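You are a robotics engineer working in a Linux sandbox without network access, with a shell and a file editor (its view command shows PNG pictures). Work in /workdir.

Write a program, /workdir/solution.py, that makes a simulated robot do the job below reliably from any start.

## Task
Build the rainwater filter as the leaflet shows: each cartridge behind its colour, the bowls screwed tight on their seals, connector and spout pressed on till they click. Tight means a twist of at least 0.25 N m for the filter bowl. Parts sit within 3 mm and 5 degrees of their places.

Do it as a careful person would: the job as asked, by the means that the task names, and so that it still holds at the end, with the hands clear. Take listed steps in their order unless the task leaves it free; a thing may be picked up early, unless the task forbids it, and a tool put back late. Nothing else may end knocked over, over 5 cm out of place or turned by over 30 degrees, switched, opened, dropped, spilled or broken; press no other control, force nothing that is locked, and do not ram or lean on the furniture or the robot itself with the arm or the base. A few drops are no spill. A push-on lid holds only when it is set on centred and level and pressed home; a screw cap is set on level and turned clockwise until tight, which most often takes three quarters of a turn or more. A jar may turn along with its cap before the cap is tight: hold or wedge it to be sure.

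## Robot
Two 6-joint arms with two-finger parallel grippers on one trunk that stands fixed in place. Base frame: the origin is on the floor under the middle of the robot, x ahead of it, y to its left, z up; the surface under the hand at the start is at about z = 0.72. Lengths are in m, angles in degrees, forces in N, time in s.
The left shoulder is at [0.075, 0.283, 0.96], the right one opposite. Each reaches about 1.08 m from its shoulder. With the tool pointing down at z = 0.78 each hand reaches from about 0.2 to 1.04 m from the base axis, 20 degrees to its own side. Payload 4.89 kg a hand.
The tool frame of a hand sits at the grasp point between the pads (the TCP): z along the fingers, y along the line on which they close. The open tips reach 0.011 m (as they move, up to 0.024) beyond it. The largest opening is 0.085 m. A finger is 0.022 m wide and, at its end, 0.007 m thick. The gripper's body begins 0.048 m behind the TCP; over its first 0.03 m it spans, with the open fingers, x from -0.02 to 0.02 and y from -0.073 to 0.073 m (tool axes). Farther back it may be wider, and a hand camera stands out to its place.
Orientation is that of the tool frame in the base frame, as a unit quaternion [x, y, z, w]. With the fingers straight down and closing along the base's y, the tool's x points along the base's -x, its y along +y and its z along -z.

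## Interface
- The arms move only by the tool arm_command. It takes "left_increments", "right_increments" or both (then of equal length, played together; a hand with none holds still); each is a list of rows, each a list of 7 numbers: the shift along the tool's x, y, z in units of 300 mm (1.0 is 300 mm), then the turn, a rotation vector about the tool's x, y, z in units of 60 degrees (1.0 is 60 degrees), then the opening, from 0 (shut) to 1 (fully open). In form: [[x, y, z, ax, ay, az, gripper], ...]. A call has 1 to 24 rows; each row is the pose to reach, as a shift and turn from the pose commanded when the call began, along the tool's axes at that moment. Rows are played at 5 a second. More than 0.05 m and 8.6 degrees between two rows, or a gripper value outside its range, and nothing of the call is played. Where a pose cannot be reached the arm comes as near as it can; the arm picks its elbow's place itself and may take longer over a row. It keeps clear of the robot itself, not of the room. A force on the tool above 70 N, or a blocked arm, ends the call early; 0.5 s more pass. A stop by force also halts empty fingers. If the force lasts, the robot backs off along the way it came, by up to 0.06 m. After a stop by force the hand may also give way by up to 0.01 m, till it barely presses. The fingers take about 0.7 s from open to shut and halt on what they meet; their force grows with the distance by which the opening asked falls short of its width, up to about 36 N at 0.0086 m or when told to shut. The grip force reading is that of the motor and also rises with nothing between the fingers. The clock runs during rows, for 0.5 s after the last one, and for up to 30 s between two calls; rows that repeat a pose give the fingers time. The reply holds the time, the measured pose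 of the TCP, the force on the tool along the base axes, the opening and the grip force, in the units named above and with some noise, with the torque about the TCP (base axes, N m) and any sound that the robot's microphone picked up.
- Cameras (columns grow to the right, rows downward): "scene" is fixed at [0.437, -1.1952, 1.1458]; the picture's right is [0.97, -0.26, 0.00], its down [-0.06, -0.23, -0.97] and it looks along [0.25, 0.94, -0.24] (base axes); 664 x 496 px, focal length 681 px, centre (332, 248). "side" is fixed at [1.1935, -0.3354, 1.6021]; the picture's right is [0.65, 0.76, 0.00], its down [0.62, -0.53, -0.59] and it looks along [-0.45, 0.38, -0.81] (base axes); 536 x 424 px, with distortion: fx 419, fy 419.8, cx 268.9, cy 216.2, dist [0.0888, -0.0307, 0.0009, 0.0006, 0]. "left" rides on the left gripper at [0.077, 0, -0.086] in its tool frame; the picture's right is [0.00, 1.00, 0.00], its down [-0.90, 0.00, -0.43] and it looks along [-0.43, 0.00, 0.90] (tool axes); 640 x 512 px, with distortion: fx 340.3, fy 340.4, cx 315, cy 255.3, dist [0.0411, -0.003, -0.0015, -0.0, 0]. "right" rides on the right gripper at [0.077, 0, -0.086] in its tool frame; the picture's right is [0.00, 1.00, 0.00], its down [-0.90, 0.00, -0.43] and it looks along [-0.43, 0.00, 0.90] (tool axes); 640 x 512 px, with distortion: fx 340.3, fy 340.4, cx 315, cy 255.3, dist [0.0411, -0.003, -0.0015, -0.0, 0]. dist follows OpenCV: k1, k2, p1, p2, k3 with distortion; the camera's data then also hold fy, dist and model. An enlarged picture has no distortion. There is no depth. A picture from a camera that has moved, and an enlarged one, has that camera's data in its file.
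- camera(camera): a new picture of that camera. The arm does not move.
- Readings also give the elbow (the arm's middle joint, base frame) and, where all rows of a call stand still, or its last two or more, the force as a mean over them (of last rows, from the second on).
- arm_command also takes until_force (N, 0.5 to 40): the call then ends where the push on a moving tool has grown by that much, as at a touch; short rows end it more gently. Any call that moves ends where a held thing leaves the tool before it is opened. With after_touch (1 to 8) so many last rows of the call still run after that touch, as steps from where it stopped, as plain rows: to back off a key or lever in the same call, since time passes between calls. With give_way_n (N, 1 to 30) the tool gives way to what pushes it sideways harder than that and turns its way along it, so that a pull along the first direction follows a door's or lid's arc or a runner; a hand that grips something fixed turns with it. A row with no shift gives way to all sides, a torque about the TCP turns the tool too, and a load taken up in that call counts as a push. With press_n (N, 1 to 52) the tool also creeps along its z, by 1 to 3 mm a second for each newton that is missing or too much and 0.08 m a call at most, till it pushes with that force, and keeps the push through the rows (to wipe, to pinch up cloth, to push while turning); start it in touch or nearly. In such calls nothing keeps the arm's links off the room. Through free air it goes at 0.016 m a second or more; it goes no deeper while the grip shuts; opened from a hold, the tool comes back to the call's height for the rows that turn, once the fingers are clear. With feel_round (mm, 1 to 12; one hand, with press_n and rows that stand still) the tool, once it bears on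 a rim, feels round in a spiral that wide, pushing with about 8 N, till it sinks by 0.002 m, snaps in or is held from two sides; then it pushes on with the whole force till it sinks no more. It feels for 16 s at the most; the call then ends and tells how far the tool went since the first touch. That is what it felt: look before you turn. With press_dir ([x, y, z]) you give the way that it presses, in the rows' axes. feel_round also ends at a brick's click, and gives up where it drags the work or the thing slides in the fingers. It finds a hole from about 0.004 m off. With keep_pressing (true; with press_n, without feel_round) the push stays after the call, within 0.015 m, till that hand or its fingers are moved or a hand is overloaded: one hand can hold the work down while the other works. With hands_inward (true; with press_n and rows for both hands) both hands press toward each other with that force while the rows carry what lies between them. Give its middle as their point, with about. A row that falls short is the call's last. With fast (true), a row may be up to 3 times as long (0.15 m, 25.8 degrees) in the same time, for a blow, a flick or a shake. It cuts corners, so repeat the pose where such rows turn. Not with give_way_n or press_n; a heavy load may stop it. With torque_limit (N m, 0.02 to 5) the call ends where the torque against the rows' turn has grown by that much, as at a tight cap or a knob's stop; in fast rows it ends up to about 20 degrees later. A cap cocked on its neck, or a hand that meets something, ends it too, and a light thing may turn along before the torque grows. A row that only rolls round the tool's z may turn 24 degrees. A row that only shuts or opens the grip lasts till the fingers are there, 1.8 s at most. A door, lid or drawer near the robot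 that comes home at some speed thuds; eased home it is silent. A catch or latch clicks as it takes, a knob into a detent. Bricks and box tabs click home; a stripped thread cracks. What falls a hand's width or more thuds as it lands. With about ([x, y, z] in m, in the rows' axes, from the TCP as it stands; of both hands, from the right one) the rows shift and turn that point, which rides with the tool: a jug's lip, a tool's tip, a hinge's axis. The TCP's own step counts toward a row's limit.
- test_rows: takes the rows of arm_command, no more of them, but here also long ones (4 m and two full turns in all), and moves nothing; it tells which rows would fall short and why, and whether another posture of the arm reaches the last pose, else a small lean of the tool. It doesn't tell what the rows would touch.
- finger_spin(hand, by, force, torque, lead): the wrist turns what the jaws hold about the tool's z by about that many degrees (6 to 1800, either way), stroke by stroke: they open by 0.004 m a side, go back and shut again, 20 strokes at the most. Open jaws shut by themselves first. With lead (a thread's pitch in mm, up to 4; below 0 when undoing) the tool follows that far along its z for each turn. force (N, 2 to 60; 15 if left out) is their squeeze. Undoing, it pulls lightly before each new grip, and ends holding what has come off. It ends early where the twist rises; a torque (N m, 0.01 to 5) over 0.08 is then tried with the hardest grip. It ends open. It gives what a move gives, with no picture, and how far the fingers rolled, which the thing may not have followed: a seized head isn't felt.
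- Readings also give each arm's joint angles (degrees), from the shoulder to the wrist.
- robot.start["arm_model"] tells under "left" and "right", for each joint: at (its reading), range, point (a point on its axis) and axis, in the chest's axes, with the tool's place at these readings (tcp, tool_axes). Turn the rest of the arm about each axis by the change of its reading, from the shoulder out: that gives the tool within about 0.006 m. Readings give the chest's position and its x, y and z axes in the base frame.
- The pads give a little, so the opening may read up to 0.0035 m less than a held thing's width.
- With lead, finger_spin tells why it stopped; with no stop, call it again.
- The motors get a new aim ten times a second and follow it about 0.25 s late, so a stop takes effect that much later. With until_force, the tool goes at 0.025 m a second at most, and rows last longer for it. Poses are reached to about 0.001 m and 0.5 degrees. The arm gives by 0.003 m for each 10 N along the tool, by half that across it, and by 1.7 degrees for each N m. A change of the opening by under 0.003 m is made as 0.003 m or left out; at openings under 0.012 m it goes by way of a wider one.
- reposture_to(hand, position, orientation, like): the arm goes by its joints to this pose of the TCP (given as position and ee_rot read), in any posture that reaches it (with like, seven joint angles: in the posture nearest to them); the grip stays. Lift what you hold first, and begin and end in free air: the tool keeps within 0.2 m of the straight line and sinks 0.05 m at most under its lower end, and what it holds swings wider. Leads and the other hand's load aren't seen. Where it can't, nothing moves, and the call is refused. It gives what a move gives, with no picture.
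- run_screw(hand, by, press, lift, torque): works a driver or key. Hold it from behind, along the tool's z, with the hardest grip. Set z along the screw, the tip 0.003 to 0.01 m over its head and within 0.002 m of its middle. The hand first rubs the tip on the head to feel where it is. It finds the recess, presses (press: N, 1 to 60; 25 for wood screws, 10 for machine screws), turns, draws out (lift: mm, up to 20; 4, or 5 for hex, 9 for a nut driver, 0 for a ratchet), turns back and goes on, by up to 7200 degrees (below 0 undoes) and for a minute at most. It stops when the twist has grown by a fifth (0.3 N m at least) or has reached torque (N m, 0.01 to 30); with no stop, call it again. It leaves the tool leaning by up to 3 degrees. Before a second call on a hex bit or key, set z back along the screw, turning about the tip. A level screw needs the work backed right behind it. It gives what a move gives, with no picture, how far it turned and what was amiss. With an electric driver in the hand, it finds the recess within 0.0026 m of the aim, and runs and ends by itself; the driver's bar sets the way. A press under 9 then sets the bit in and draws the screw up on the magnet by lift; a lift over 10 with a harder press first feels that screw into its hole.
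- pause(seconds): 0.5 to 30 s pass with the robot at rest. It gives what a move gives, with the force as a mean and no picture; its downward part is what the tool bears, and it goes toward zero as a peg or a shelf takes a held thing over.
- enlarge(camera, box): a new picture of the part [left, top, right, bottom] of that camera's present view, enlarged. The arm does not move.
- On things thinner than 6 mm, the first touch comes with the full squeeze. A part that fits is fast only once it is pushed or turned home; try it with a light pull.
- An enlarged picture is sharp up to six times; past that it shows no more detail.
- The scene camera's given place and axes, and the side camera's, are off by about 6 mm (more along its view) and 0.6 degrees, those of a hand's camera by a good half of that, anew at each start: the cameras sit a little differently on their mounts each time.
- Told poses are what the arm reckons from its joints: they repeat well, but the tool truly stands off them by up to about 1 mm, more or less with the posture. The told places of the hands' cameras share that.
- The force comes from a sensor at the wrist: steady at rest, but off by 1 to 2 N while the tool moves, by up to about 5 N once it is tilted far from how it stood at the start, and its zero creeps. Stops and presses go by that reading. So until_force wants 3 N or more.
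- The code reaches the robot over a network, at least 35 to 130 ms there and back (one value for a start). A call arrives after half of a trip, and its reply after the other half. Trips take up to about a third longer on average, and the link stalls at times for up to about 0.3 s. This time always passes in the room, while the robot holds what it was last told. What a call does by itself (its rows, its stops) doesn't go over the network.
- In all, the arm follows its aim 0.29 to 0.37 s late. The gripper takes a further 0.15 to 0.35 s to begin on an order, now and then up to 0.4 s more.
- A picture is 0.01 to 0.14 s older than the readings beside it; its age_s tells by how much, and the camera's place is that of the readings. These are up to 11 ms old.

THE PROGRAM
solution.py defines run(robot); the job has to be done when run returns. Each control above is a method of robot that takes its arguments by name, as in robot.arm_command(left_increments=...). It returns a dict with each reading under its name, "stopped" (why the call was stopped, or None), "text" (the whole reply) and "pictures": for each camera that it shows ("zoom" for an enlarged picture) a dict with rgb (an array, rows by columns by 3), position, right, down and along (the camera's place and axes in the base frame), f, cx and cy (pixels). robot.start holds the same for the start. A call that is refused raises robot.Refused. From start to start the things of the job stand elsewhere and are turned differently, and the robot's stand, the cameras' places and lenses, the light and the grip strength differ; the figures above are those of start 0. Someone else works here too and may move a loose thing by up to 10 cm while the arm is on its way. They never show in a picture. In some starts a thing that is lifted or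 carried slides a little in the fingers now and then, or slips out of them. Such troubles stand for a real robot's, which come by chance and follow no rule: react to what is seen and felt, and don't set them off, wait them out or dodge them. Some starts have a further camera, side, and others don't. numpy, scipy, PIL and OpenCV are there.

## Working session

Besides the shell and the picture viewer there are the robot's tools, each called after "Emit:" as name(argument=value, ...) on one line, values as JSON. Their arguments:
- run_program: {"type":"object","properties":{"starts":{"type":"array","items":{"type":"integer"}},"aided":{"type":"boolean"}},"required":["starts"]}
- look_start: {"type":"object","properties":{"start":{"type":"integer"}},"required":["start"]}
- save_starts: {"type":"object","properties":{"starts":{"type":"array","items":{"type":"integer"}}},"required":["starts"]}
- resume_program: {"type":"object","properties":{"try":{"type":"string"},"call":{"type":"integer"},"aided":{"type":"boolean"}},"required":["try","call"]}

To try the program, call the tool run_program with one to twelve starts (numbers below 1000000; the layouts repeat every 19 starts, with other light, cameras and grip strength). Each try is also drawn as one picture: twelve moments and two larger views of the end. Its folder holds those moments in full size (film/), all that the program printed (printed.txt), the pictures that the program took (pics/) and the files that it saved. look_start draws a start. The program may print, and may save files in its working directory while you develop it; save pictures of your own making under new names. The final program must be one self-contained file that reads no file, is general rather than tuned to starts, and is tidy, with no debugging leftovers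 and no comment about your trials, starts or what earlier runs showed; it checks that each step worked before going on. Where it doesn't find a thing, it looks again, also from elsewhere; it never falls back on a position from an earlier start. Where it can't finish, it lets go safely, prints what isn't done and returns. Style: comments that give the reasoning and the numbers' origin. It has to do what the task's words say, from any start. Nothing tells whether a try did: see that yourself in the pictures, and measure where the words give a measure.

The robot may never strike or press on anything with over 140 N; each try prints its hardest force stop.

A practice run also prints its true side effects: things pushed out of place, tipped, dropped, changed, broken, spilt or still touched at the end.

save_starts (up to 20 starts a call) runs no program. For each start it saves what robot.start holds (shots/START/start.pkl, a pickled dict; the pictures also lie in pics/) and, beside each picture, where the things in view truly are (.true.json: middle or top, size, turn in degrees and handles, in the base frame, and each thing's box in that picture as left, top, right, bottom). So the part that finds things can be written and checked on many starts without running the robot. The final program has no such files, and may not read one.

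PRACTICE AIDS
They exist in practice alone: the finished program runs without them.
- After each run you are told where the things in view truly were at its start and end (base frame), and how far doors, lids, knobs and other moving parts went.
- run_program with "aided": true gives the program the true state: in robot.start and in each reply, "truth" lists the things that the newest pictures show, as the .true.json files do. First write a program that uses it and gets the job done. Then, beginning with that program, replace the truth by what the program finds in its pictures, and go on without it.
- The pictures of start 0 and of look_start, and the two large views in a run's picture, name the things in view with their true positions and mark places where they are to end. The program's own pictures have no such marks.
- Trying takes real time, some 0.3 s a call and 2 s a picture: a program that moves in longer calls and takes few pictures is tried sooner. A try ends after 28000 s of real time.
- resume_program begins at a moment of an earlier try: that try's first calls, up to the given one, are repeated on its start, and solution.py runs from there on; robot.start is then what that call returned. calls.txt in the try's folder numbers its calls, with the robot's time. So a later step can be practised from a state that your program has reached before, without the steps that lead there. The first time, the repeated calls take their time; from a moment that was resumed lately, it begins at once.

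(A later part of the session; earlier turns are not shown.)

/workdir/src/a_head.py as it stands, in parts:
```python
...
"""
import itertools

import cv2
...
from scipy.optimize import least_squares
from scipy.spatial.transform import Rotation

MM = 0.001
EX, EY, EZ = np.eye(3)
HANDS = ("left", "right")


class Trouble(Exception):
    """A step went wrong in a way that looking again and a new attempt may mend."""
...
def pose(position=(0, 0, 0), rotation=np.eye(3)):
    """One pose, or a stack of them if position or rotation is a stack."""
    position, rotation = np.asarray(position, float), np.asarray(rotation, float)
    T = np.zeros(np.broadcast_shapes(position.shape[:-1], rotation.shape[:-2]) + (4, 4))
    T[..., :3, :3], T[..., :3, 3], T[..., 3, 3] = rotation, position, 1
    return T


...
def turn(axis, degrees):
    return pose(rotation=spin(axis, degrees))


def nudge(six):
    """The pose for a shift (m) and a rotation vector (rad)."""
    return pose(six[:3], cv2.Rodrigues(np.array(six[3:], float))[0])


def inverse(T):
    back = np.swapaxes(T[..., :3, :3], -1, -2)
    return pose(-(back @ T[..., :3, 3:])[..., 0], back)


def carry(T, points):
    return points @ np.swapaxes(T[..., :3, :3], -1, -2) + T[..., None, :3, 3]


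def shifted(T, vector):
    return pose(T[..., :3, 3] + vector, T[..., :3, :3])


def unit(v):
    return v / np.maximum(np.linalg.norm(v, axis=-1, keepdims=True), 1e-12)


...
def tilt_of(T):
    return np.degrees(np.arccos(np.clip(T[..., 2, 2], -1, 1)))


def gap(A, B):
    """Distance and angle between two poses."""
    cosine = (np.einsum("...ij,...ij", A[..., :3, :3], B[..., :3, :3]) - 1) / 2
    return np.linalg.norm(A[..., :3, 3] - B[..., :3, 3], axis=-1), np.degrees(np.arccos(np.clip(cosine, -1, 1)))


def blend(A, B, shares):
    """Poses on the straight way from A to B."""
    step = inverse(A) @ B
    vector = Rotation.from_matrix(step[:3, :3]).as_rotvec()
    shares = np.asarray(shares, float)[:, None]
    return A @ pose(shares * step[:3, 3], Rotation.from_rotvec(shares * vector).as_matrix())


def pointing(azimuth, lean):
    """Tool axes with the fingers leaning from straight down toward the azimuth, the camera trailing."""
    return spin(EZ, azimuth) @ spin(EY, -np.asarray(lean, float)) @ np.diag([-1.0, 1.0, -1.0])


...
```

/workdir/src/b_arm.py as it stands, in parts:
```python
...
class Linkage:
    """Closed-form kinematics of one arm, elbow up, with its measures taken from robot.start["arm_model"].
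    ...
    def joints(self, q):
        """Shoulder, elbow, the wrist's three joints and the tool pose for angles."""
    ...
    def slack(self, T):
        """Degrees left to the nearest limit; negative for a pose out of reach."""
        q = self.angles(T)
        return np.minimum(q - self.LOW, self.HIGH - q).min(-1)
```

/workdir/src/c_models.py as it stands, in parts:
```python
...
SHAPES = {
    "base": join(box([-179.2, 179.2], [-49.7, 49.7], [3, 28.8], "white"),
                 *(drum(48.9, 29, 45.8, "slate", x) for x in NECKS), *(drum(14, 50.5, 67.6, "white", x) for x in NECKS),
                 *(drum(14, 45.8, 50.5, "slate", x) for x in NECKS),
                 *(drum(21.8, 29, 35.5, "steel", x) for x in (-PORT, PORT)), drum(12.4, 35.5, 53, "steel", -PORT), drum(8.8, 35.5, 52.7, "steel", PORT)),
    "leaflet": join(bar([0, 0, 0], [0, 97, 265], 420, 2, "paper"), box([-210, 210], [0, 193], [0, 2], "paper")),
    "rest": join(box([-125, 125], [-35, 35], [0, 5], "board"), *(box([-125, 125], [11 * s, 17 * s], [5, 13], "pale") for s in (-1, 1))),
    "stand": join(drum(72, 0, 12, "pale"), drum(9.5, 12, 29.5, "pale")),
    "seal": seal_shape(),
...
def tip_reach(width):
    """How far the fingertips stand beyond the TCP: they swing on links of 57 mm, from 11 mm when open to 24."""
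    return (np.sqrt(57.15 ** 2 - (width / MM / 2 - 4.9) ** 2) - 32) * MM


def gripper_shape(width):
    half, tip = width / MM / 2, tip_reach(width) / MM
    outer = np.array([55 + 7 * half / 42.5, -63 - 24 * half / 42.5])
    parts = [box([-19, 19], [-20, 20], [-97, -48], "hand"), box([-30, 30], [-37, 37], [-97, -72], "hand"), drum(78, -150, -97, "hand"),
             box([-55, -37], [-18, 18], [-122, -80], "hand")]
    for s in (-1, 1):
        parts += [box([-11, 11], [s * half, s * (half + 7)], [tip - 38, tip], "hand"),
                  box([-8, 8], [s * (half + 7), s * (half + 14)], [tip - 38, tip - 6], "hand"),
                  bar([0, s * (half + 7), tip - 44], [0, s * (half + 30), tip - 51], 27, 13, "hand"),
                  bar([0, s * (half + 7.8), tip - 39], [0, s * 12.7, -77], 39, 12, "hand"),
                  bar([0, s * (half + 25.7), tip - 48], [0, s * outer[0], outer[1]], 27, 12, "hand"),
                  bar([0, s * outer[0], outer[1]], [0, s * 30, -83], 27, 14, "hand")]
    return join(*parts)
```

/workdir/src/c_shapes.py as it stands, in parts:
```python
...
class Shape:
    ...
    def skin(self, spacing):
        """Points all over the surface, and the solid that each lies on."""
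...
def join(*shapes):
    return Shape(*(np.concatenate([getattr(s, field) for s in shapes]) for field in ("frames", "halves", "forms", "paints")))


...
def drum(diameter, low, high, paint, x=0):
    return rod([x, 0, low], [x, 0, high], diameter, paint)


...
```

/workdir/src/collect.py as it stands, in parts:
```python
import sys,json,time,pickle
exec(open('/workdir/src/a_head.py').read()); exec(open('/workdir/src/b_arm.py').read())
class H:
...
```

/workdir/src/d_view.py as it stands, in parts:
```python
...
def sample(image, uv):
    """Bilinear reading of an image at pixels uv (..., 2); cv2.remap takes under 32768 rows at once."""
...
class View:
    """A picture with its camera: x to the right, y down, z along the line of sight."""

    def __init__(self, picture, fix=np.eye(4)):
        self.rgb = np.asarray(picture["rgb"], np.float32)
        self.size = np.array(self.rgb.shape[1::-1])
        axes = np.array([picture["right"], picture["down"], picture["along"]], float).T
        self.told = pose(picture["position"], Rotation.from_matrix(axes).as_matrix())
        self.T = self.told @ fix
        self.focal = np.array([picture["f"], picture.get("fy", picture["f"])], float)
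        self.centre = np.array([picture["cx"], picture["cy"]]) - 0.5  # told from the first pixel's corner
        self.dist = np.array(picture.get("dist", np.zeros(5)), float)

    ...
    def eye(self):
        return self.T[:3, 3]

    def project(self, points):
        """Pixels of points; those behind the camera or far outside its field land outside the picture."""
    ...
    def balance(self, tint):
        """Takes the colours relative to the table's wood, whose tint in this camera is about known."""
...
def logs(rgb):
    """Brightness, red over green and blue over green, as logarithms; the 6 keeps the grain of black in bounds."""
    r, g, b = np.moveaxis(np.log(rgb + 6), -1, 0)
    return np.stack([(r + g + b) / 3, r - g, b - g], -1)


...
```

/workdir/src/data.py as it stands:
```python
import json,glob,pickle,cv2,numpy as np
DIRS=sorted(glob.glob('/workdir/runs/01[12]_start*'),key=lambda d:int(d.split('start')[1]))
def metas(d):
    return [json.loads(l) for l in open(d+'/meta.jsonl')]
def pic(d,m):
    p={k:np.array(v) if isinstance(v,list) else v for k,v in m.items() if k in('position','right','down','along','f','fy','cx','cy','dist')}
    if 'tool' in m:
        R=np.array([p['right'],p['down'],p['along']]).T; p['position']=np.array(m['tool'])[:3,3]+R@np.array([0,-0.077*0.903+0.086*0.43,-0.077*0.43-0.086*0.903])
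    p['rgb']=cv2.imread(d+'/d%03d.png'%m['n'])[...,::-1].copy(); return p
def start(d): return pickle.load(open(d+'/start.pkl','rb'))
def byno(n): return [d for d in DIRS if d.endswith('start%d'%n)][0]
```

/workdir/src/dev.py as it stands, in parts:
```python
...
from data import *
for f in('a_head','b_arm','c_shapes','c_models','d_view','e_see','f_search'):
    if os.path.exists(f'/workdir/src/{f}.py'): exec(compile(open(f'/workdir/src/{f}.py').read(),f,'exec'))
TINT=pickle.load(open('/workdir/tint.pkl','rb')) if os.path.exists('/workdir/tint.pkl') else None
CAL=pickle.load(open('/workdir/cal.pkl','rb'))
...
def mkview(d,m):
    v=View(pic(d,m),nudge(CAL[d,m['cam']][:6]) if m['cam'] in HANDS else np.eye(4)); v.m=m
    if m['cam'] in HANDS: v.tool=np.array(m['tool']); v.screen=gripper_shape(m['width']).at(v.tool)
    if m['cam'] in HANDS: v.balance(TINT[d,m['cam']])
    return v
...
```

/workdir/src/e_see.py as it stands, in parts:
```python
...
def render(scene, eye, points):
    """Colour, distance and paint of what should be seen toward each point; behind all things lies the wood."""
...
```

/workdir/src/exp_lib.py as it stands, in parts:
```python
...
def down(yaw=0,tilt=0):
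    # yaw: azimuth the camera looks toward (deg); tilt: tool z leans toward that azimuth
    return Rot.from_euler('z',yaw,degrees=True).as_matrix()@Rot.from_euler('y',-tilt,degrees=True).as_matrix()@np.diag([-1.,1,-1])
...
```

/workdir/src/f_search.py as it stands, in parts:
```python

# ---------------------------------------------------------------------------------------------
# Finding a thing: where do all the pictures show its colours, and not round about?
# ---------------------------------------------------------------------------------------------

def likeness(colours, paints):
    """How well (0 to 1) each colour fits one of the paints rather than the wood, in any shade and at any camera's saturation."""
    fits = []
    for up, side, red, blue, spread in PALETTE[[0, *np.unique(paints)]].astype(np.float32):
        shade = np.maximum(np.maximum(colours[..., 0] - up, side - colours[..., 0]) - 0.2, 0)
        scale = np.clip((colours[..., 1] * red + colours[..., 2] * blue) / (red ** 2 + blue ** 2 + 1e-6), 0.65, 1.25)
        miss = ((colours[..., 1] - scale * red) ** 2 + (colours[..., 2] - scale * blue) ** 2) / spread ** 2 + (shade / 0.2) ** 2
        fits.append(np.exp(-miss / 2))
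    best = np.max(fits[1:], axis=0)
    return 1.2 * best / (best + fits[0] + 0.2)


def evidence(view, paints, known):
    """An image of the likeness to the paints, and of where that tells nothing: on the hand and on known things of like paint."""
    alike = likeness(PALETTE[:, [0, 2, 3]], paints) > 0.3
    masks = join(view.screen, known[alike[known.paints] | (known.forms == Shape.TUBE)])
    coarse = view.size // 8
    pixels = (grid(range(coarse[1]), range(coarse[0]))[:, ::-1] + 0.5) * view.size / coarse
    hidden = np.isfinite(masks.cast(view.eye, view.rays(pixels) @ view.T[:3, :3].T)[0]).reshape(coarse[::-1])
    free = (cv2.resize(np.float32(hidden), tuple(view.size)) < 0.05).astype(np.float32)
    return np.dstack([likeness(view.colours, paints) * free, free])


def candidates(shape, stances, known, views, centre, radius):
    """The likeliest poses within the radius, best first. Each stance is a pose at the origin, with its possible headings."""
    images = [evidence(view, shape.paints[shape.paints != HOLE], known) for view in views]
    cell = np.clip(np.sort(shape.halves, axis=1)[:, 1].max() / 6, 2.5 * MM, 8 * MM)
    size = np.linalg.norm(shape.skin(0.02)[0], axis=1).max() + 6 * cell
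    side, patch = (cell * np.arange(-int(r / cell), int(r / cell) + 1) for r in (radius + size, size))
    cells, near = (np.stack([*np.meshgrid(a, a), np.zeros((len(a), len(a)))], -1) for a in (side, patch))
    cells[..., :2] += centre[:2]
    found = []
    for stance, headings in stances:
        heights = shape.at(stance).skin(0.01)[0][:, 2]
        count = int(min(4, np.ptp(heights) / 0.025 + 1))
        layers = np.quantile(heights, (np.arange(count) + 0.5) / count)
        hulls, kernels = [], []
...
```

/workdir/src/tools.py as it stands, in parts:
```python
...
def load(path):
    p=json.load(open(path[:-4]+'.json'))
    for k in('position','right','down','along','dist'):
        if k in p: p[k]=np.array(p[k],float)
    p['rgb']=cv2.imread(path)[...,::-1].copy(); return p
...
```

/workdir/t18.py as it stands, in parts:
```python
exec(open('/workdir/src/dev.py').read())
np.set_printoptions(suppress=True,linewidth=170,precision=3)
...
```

```bash
cd /workdir; python3 - <<'E'
s=open('src/a_head.py').read()
s=s.replace("import itertools\n","import functools\nimport itertools\nfrom collections import namedtuple\n").replace("from scipy.spatial.transform","from scipy.spatial import ConvexHull\nfrom scipy.spatial.transform")
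s=s.replace('HANDS = ("left", "right")\n','HANDS = ("left", "right")\nTABLE = 0.72  # the height of the table top, from the task\n')
s=s.replace('''def unit(v):''','''def backed(T, distance):
    """A tool pose drawn back along its fingers."""
    return T @ pose([0, 0, -distance])


def unit(v):''')
open('src/a_head.py','w').write(s)

s=open('src/c_models.py').read()
s=s.replace('''join(drum(72, 0, 12, "pale"), drum(9.5, 12, 29.5, "pale"))''','''join(drum(72, 0, 11.8, "board"), drum(72, 11.8, 12, "pale"), drum(9.5, 12, 29.5, "board"))''')
s=s.replace('''box([-55, -37], [-18, 18], [-122, -80], "hand")]''','''box([-55, -37], [-18, 18], [-122, -80], "hand")]''')
open('src/c_models.py','w').write(s)

s=open('src/d_view.py').read()
s=s.replace('''    """A picture with its camera: x to the right, y down, z along the line of sight."""

    def __init__(self, picture, fix=np.eye(4)):''','''    """A picture with its camera (x to the right, y down, z along the line of sight) and the fingers that screen it."""

    def __init__(self, picture, screen=None):
        self.screen = screen''')
s=s.replace('''        self.told = pose(picture["position"], Rotation.from_matrix(axes).as_matrix())
        self.T = self.told @ fix
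''','''        self.T = pose(picture["position"], Rotation.from_matrix(axes).as_matrix())
''')
s+='''

# ---------------------------------------------------------------------------------------------
# A hand camera sits up to 4 mm and 0.4 degrees off its told place: the table's grain tells how
# ---------------------------------------------------------------------------------------------

def grain_matches(views, centre):
    """For each pair of views, the points of the table at which they show the same piece of grain."""
    side = np.arange(-0.36, 0.36, MM)
    plane = np.stack([*np.meshgrid(side + centre[0], side + centre[1]), np.full((len(side),) * 2, TABLE)], -1)
    images, masks = [], []
    for view in views:
        uv = view.project(plane)
        grey = np.log(sample(view.rgb, uv).mean(-1) + 8)
        grain = cv2.GaussianBlur(grey, (0, 0), 1) - cv2.GaussianBlur(grey, (0, 0), 4)
        grain /= np.sqrt(cv2.GaussianBlur(grain ** 2, (0, 0), 10)) + 0.004
        images.append(np.clip(128 + 45 * grain, 0, 255).astype(np.uint8))
        # The dark fingers, and the table where it is seen at a flat angle, are left out.
        usable = view.inside(uv) & (grey > np.log(45)) & (unit(view.eye - plane)[..., 2] > 0.6)
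        masks.append(np.pad(cv2.erode(np.uint8(usable), np.ones((25, 25)))[28:-28, 28:-28], 28))
    for i, j in itertools.combinations(range(len(views)), 2):
        corners = cv2.goodFeaturesToTrack(images[i], 150, 0.02, 14, mask=masks[i] * masks[j], blockSize=15)
        pairs = []
        for x, y in [] if corners is None else corners[:, 0].astype(int):
            # A patch of 29 mm is sought within 14 mm, twice what the camera's error can make.
            scores = cv2.matchTemplate(images[j][y - 28:y + 29, x - 28:x + 29], images[i][y - 14:y + 15, x - 14:x + 15],
                                       cv2.TM_CCOEFF_NORMED)
            _, score, _, (u, v) = cv2.minMaxLoc(scores)
            if score > 0.75:
                pairs.append([[x, y], [x + u - 14, y + v - 14]])
        if pairs:
            first, second = np.float32(pairs).swapaxes(0, 1).copy()
            second = cv2.calcOpticalFlowPyrLK(images[i], images[j], first, second, winSize=(29, 29), maxLevel=0,
                                              flags=cv2.OPTFLOW_USE_INITIAL_FLOW)[0]
            yield [(k, plane[0, 0] + np.c_[cells * MM, np.zeros(len(cells))]) for k, cells in ((i, first), (j, second))]


def calibrate(views, centre):
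    """Puts the views' cameras right. Gives the correction of the mount, the wood's tint and the number of good matches."""
    told = [view.T for view in views]
    spread = np.array([0.004] * 3 + [0.007] * 3 + [0.002])  # of the mount's shift and turn, and of the table's height
    errors = np.zeros(7)

    def misses(errors):
        def hit(k, rays):
            camera = told[k] @ nudge(errors[:6])
            rays = rays @ camera[:3, :3].T
            return camera[:2, 3] + rays[:, :2] * (TABLE + errors[6] - camera[2, 3]) / rays[:, 2:]
        return np.concatenate([hit(*a) - hit(*b) for a, b in sightings])

    for _ in range(2):
        matches = list(grain_matches(views, centre))
        if not matches:
            return np.eye(4), np.zeros(2), 0
        sightings = [[(k, carry(inverse(views[k].T), points)) for k, points in pair] for pair in matches]
        for scale in (4 * MM, 2 * MM, MM, MM / 2, MM / 2):  # false matches lose their weight step by step
            weights = 1 / (1 + (misses(errors) ** 2).sum(1, keepdims=True) / scale ** 2)
            errors = least_squares(lambda e: np.r_[(misses(e) * weights).ravel() / (2 * MM), e / spread], errors,
                                   x_scale=spread, method="lm").x
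        for view, camera in zip(views, told):
            view.T = camera @ nudge(errors[:6])
    wood = np.concatenate([sample(cv2.blur(views[k].rgb, (9, 9)), views[k].project(points)) for (k, points), _ in matches])
    return nudge(errors[:6]), np.median(logs(wood), axis=0)[1:], (np.linalg.norm(misses(errors), axis=1) < MM).sum()
'''
open('src/d_view.py','w').write(s)

s=open('src/dev.py').read()
s=s.replace("v=View(pic(d,m),nudge(CAL[d,m['cam']][:6]) if m['cam'] in HANDS else np.eye(4)); v.m=m","v=View(pic(d,m)); v.m=m\n    if m['cam'] in HANDS: v.T=v.T@nudge(CAL[d,m['cam']][:6])")
s=s.replace("'f_search')","'f_search','g_hand','h_plan','i_bench','j_job')")
open('src/dev.py','w').write(s)
E
cat >> src/f_search.py <<'E'


def showing(scene, view, points):
    """Which points are in the picture, with none of the scene or the fingers before them."""
    seen = view.inside(view.project(points), 6)
    if seen.any():
        depth = render(join(scene, view.screen), view.eye, points[seen])[1]
        seen[seen] = depth > np.linalg.norm(points[seen] - view.eye, axis=1) - 2 * MM
    return seen


def agreement(shape, others, views):
    """How well (0 to 1) the pictures show a shape's paints where it should be seen, and how many points tell so."""
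    points = shape.skin(0.008)[0]
    points = points[::len(points) // 300 + 1]
    paints = shape.paints[shape.paints != HOLE]
    values = np.concatenate([likeness(sample(view.colours, view.project(points)), paints)[showing(join(shape, others), view, points)]
                             for view in views])
    return values.sum() / max(len(values), 1), len(values)
E
cat > src/g_hand.py <<'E'


# ---------------------------------------------------------------------------------------------
# One arm with its gripper and camera
# ---------------------------------------------------------------------------------------------

def paced(path, step, degrees=7.5):
    """Rows along a dense path, within the limits of 50 mm and 8.6 degrees a row, with a gentle start and end."""
    distances, angles = gap(path[:-1], path[1:])
    progress = np.r_[0, np.cumsum(np.maximum(distances / step, angles / degrees))]
    count = max(1, int(np.ceil(progress[-1])))
    shares = np.r_[np.arange(count) + 0.5, count] / count if count > 2 else np.arange(1, count + 1) / count
    return path[np.r_[np.searchsorted(progress, shares[:-1] * progress[-1]), -1].astype(int)]


def straight(A, B):
    return blend(A, B, np.linspace(0, 1, 300))


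class Hand:
    """Rows are relative to the commanded pose, which no reply tells: aim keeps track of it."""

    def __init__(self, robot, side):
        self.robot, self.side, self.reply = robot, side, robot.start
        self.arm = Linkage(robot.start["arm_model"][side], np.array(robot.start["chest position"]))
        self.aim, self.opening = self.measured, self.width
        self.mount = inverse(self.measured) @ View(robot.start["pictures"][side]).T
        self.fix, self.tint = np.eye(4), None
        self.load, self.hold = None, None  # the thing in the fingers, and its pose in the tool's frame

    def reading(self, name):
        return np.array(self.reply[f"{self.side}_{name}"])

    @property
    def measured(self):
        return pose(self.reading("position"), Rotation.from_quat(self.reading("ee_rot")).as_matrix())

    @property
    def width(self):
        return float(self.reading("width"))

    def play(self, poses, opening=None, **options):
        """Plays poses as rows. Tells whether a touch or a twist, as asked for in the options, ended them."""
        self.opening = self.opening if opening is None else opening
        for chunk in np.array_split(poses, -(-len(poses) // 24)):
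            steps = inverse(self.aim) @ chunk
            turns = Rotation.from_matrix(steps[:, :3, :3]).as_rotvec(degrees=True)
            for before, vector in zip(turns, turns[1:]):
                if before @ vector < -90 ** 2:  # past half a turn the vector must grow on, not flip
                    vector -= 360 * unit(vector)
            rows = np.c_[steps[:, :3, 3] / 0.3, turns / 60, np.full(len(chunk), min(self.opening / 0.085, 1))]
            try:
                self.reply = self.robot.arm_command(**{f"{self.side}_increments": rows.tolist()}, **options)
            except self.robot.Refused as refusal:
                raise Trouble(f"a move was refused: {refusal}")
            stopped = self.reply["stopped"] or ""
            distance, angle = gap(chunk[-1], self.measured)
            astray = (distance > 0.015 or angle > 5) and "press_n" not in options  # more than the arm's lag explains
            self.aim = self.measured if stopped or astray or "press_n" in options else chunk[-1]
            if self.load:
                self.load.T = self.measured @ self.hold
                if self.width < 2.5 * MM or "left the tool" in stopped:
                    self.load.sure, self.load = False, None
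                    raise Trouble("it slipped out of the fingers")
            if "asked" in stopped:
                return True
            if stopped or astray:
                raise Trouble(stopped or "the arm fell short")
        return False

    def settle(self, rows, opening=None):
        """Plays rows that end in free air and waits for the arm. Its small standing error then drops out of later moves."""
        self.play(np.r_[rows, rows[[-1, -1]]], opening)
        self.aim = self.measured

    def line(self, T, opening=None, step=0.025):
        self.settle(paced(straight(self.aim, T), step), opening)

    def feel(self, T, force=4):
        """Goes straight to a pose, slowly. Tells whether it touched something first."""
        rows = paced(straight(self.aim, T), 4 * MM, 2)
        return self.play(np.r_[rows, rows[[-1]]], until_force=force)

    def grip(self, opening):
        self.play(self.aim[None], opening)
        self.play(self.aim[None])  # the fingers begin up to 0.75 s late

    def snap(self, centre=None, radius=None):
        """A picture, or an enlarged one of a ball in view."""
        tool = self.measured
        if centre is None:
            picture = self.robot.camera(camera=self.side)["pictures"][self.side]
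        else:
            lens = View(self.robot.start["pictures"][self.side])
            lens.T = tool @ self.mount
            half = lens.size / lens.size[1] * lens.focal * radius / np.linalg.norm(centre - lens.eye)
            corners = np.clip(np.clip(lens.project(centre), half, lens.size - half) + [-half, half], 0, lens.size)
            picture = self.robot.enlarge(camera=self.side, box=corners.astype(int).ravel().tolist())["pictures"]["zoom"]
        view = View(picture, gripper_shape(self.width).at(tool))
        # The picture's axes are told more finely than the tool's, but its place has an error of its own:
        # so the camera is hung on the tool's position, which is what the fingers go by.
        view.T[:3, 3] = tool[:3, 3] + view.T[:3, :3] @ self.mount[:3, :3].T @ self.mount[:3, 3]
        view.T = view.T @ self.fix
        if self.tint is not None:
            view.balance(self.tint)
        return view
E
cat > src/h_plan.py <<'E'


# ---------------------------------------------------------------------------------------------
# Keeping clear
# ---------------------------------------------------------------------------------------------

AMPLE = 0.02  # clearances are not measured beyond this


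class Body:
    """Points on something that moves, each with the margin that it needs, grouped in cells for a quick first check."""

    def __init__(self, points, margins):
        cells, index = np.unique(np.round(points / 0.025), axis=0, return_inverse=True)
        self.points, self.margins, self.centres, self.index = points, margins, cells * 0.025, index.ravel()

    def clearance(self, T, scene, bare=False):
        close = scene.distances(carry(T, self.centres)) < 0.03 + AMPLE  # half a cell's diagonal and the largest margin
        near = close.any(0)[self.index]
        distances = scene[close.any(1)].distances(carry(T, self.points[near])) - (0 if bare else self.margins[near])
        return distances.min(initial=AMPLE)


@functools.cache
def hand_body(millimetres):
    """The gripper at an opening, with its camera. The fingertips may come to 0.5 mm of things, its back to 8 mm."""
    shape = join(gripper_shape(millimetres * MM), box([30, 104], [-20, 20], [-122, -97], "hand"), box([68, 104], [-20, 20], [-97, -76], "hand"))
    fine, coarse = shape.skin(4 * MM)[0], shape.skin(9 * MM)[0]
    points = np.r_[fine[fine[:, 2] > -0.015], coarse[coarse[:, 2] <= -0.015]]
    return Body(points, np.interp((tip_reach(millimetres * MM) - points[:, 2]) / MM, [0, 20, 70, 120], [0.5, 1.5, 4, 8]) * MM)


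@functools.cache
def part_body(kind):
    points = SHAPES[kind].skin(6 * MM)[0]
    return Body(points, np.full(len(points), MM))


class Room:
    """What one hand has to keep clear of. Nothing is known of the furniture round the table (its railing stands
    0.3 m higher than the top), so below that height the arm stays within 0.1 m of the things and the robot."""

    def __init__(self, hand, scene, ground):
        self.hand, self.scene, self.fence = hand, scene, ConvexHull(ground[:, :2]).equations

    def clearance(self, poses, opening, load=None):
        """For each pose how far the arm, the hand and a load (its kind and hold) stay from things, beyond their margins."""
        arm, body = self.hand.arm, hand_body(round(opening / MM))
        poses = np.reshape(poses, (-1, 4, 4))
        places = arm.joints(arm.angles(poses))[0]
        # Balls of 70 mm cover the forearm and the wrist's housings.
        balls = np.concatenate([places[:, 2:], places[:, 1:2] + np.array([[0.4], [0.6], [0.8]]) * (places[:, 2:3] - places[:, 1:2]),
                                backed(poses, 0.18)[:, None, :3, 3]], axis=1)
        result = self.scene.distances(balls.reshape(-1, 3)).min(0).reshape(len(poses), -1).min(1) - 0.07
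        points = np.concatenate([balls, carry(poses, body.centres)], axis=1)
        inside = 0.1 - (points[..., :2] @ self.fence[:, :2].T + self.fence[:, 2]).max(-1)
        result = np.minimum(result, np.maximum(inside, points[..., 2] - TABLE - 0.33).min(1))
        for i, T in enumerate(poses):
            result[i] = min(result[i], body.clearance(T, self.scene), part_body(load[0]).clearance(T @ load[1], self.scene) if load else AMPLE)
        return result

    def raised(self, T, height):
        """The pose at no less than this height, moved toward or away from the shoulder as far as reach demands."""
        outward = unit((T[:3, 3] - self.hand.arm.foot) * [1, 1, 0])
        shifts = np.array(sorted(np.arange(-0.2, 0.1, 0.01), key=abs))[:, None] * outward + max(0, height - T[2, 3]) * EZ
        poses = shifted(T, shifts)
        return poses[np.argmax(self.hand.arm.slack(poses) > 2)] if height > T[2, 3] else T

    def route(self, goal, opening, load=None):
        """The lowest clear way, as legs: up, across by the joints (which keeps within their ranges) and down."""
        arm, start = self.hand.arm, self.hand.aim

        def across(A, B):
            a, b = arm.angles(A), arm.angles(B)
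            path = arm.joints(a + np.linspace(0, 1, 900)[:, None] * (b - a))[1]
            return np.r_[A[None], path[1:-1], B[None]]

        ends = self.clearance([start, goal], opening, load) - MM
        for detour, height in itertools.product((False, True), np.arange(TABLE, TABLE + 0.5, 0.04)):
            A, B = self.raised(start, height), self.raised(goal, height)
            stops = [A, self.raised(ready_pose(arm), height), B] if detour else [A, B]
            legs = [straight(start, A), *map(across, stops, stops[1:]), straight(B, goal)]
            legs = [leg for leg in legs if max(gap(leg[0], leg[-1]) / np.array([MM / 5, 0.1])) > 1] or legs[:1]
            samples = np.concatenate([paced(leg, 0.015, 5) for leg in legs])
            # The arm cuts corners, so it needs room; near its ends the way may be as tight as they are.
            needed = np.minimum(0.75 * AMPLE, np.min([min(end, 0) + 0.12 * gap(T, samples)[0] for end, T in zip(ends, (start, goal))], axis=0))
            order = np.argsort(np.arange(len(samples)) % 7, kind="stable")  # a way that is blocked then fails early
            if arm.slack(samples).min() > min(0, arm.slack(start)) - 2 and all(
                    self.clearance(samples[i], opening, load)[0] >= needed[i] for i in order):
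                return legs
        raise Trouble("there is no clear way")


def ready_pose(arm):
    """Drawn in and high up before its own shoulder, an arm is out of the other's way."""
    return pose(arm.foot + [0.36, 0.03 * np.sign(arm.foot[1]), 0.19], pointing(0, 10))


# ---------------------------------------------------------------------------------------------
# Ways to take hold of a part
# ---------------------------------------------------------------------------------------------

Grip = namedtuple("Grip", "T width opening cost")  # the tool's pose in the part's frame; costs are on a scale of degrees
ROUND = np.arange(0, 360, 15)


def grips_at(place, width, opening, azimuths, leans, bites, cost=0):
    """Grips on a round piece that runs along the place's z. A bite is how far (mm) the tips reach past the place."""
    return [Grip(backed(place @ pose(rotation=pointing(azimuth, lean)), tip_reach(width * MM) - bite * MM),
                 width * MM, opening * MM, cost + 1.5 * (bites[0] - bite))
            for azimuth, lean, bite in itertools.product(azimuths, leans, bites)]


@functools.cache
def grips(kind):
    at = lambda height: pose([0, 0, height * MM])
    slight, steep = (0, 8, -8, 16, -16, 24, -24, 32, -32), (45, -45, -60, -75, -90)
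    if kind == "seal":
        # By its wall, so that it stays round; flat pads on the curved wall stand 7 mm apart, 26.5 mm from its middle.
        return [grip for azimuth in ROUND for grip in
                grips_at(turn(EZ, azimuth) @ pose([0, 26.5 * MM, 2.5 * MM]), 7, 15, (0, 180), slight[:5], (4, 1.6))]
    if kind == "bowl":
        return grips_at(at(107), 58, 72, ROUND, slight, (9,)) + grips_at(at(90), 56, 72, ROUND, steep, (9,), 10)
    if kind == "connector":
        # By the barb, with the tips just over the nut: that shoulder then takes the push, which friction would not.
        return grips_at(at(48), 12, 28, ROUND, slight, (6, 4, 2)) + grips_at(at(31), 25, 40, ROUND, steep, (7,), 30)
    if kind == "spout":
        # From above with the arch between the fingers, or from the side as it lies. The arch hides the socket from a
        # camera on its side. Grips on the arch only serve to pull it out of a tight spot.
        sides = [side + off for side in (90, 270) for off in (0, -12, 12, -24, 24)]
        arch = SHAPES["spout"].frames[-7:]
        return ([grip for height in (72, 78, 84) for azimuth in (0, 180) for grip in
                 grips_at(at(height), 9, 24, [azimuth], slight, (9,), azimuth / 12)]
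                + [grip for height in (42, 47, 53, 62, 72, 82, 92) for grip in
                   grips_at(at(height), 9, 22, sides, (35, 45, 55, -45, -60, -75, -90), (7, 4, 1.5), height / 10)]
                + [grip for place in arch for grip in grips_at(place, 9, 22, ROUND, (90, -90), (5, 3.5), 20)])
    return grips_at(at(86), 39, 56, ROUND, slight, (13,)) + grips_at(at(75), 39, 56, ROUND, steep, (11,), 10)


@functools.cache
def sound(kind, index, pressed):
    """Whether the shut hand meets the part with its pads alone; for a push, also whether it catches on the
    part within 12 mm of sliding, as the pads hold 16 to 22 N only."""
    grip = grips(kind)[index]
    body = hand_body(round(grip.width / MM) + 2)
    return body.clearance(grip.T, SHAPES[kind], bare=True) > -0.3 * MM and (
        not pressed or body.clearance(shifted(grip.T, -0.012 * EZ), SHAPES[kind], bare=True) < -0.5 * MM)
E
cat > t19.py <<'E'
exec(open('/workdir/src/dev.py').read())
for k in('seal','bowl','connector','spout','blue cartridge'):
    t=time.time(); G=grips(k); a=[sound(k,i,False) for i in range(len(G))]; b=[sound(k,i,True) for i in range(len(G))]
    print(k,len(G),sum(a),sum(b),round(time.time()-t,1))
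    if k in('connector','spout'):
        print(sorted({(int(round(180-tilt_of(g.T))),round(g.cost,1)) for g,x in zip(G,b) if x})[:70])
print(len(hand_body(20).points),len(hand_body(20).centres))
d=DIRS[0]; M=metas(d); vs=[View(pic(d,m)) for m in M[:6]]; c=np.array(M[0]['tool'])[:3,3]; t=time.time(); F,tint,n=calibrate(vs,c+0.08*unit(c*[1,1,0])); print(gap(F,nudge(CAL[d,'left'][:6])),tint,TINT[d,'left'],n,time.time()-t)
E
python3 t19.py
```

```text
seal 480 480 216 0.8
bowl 336 336 0 0.2
connector 768 504 504 0.4
[(0, 0.0), (0, 3.0), (0, 6.0), (8, 0.0), (8, 3.0), (8, 6.0), (16, 0.0), (16, 3.0), (16, 6.0), (24, 3.0), (24, 6.0), (32, 6.0)]
spout 2196 1335 490 2.6
[(0, 0.0), (0, 15.0), (8, 0.0), (8, 15.0), (16, 0.0), (16, 15.0), (19, 20.0), (19, 22.2), (24, 0.0), (24, 15.0), (32, 0.0), (32, 15.0), (35, 4.7), (35, 5.3), (35, 8.7), (35, 9.2), (35, 12.4), (35, 12.9), (37, 20.0), (37, 22.2), (45, 4.7), (45, 5.3), (45, 9.2), (45, 12.4), (45, 12.9), (55, 4.7), (55, 5.3), (55, 8.7), (55, 9.2), (55, 9.8), (55, 12.4), (55, 12.9), (58, 20.0), (58, 22.2), (60, 4.7), (60, 5.3), (60, 8.7), (60, 9.2), (60, 9.8), (60, 12.4), (60, 12.9), (75, 4.7), (75, 5.3), (75, 9.2), (75, 9.8), (75, 12.4), (75, 12.9), (75, 13.6), (90, 4.2), (90, 4.7), (90, 8.7), (90, 9.2), (90, 12.4), (90, 12.9), (143, 20.0), (143, 22.2)]
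blue cartridge 336 336 0 0.2
2033 113
(np.float64(1.1354120877177383e-05), np.float64(0.0032536539634409572)) [ 0.10477781 -0.179492  ] [ 0.10499954 -0.1793313 ] 1001 2.7876524925231934
```

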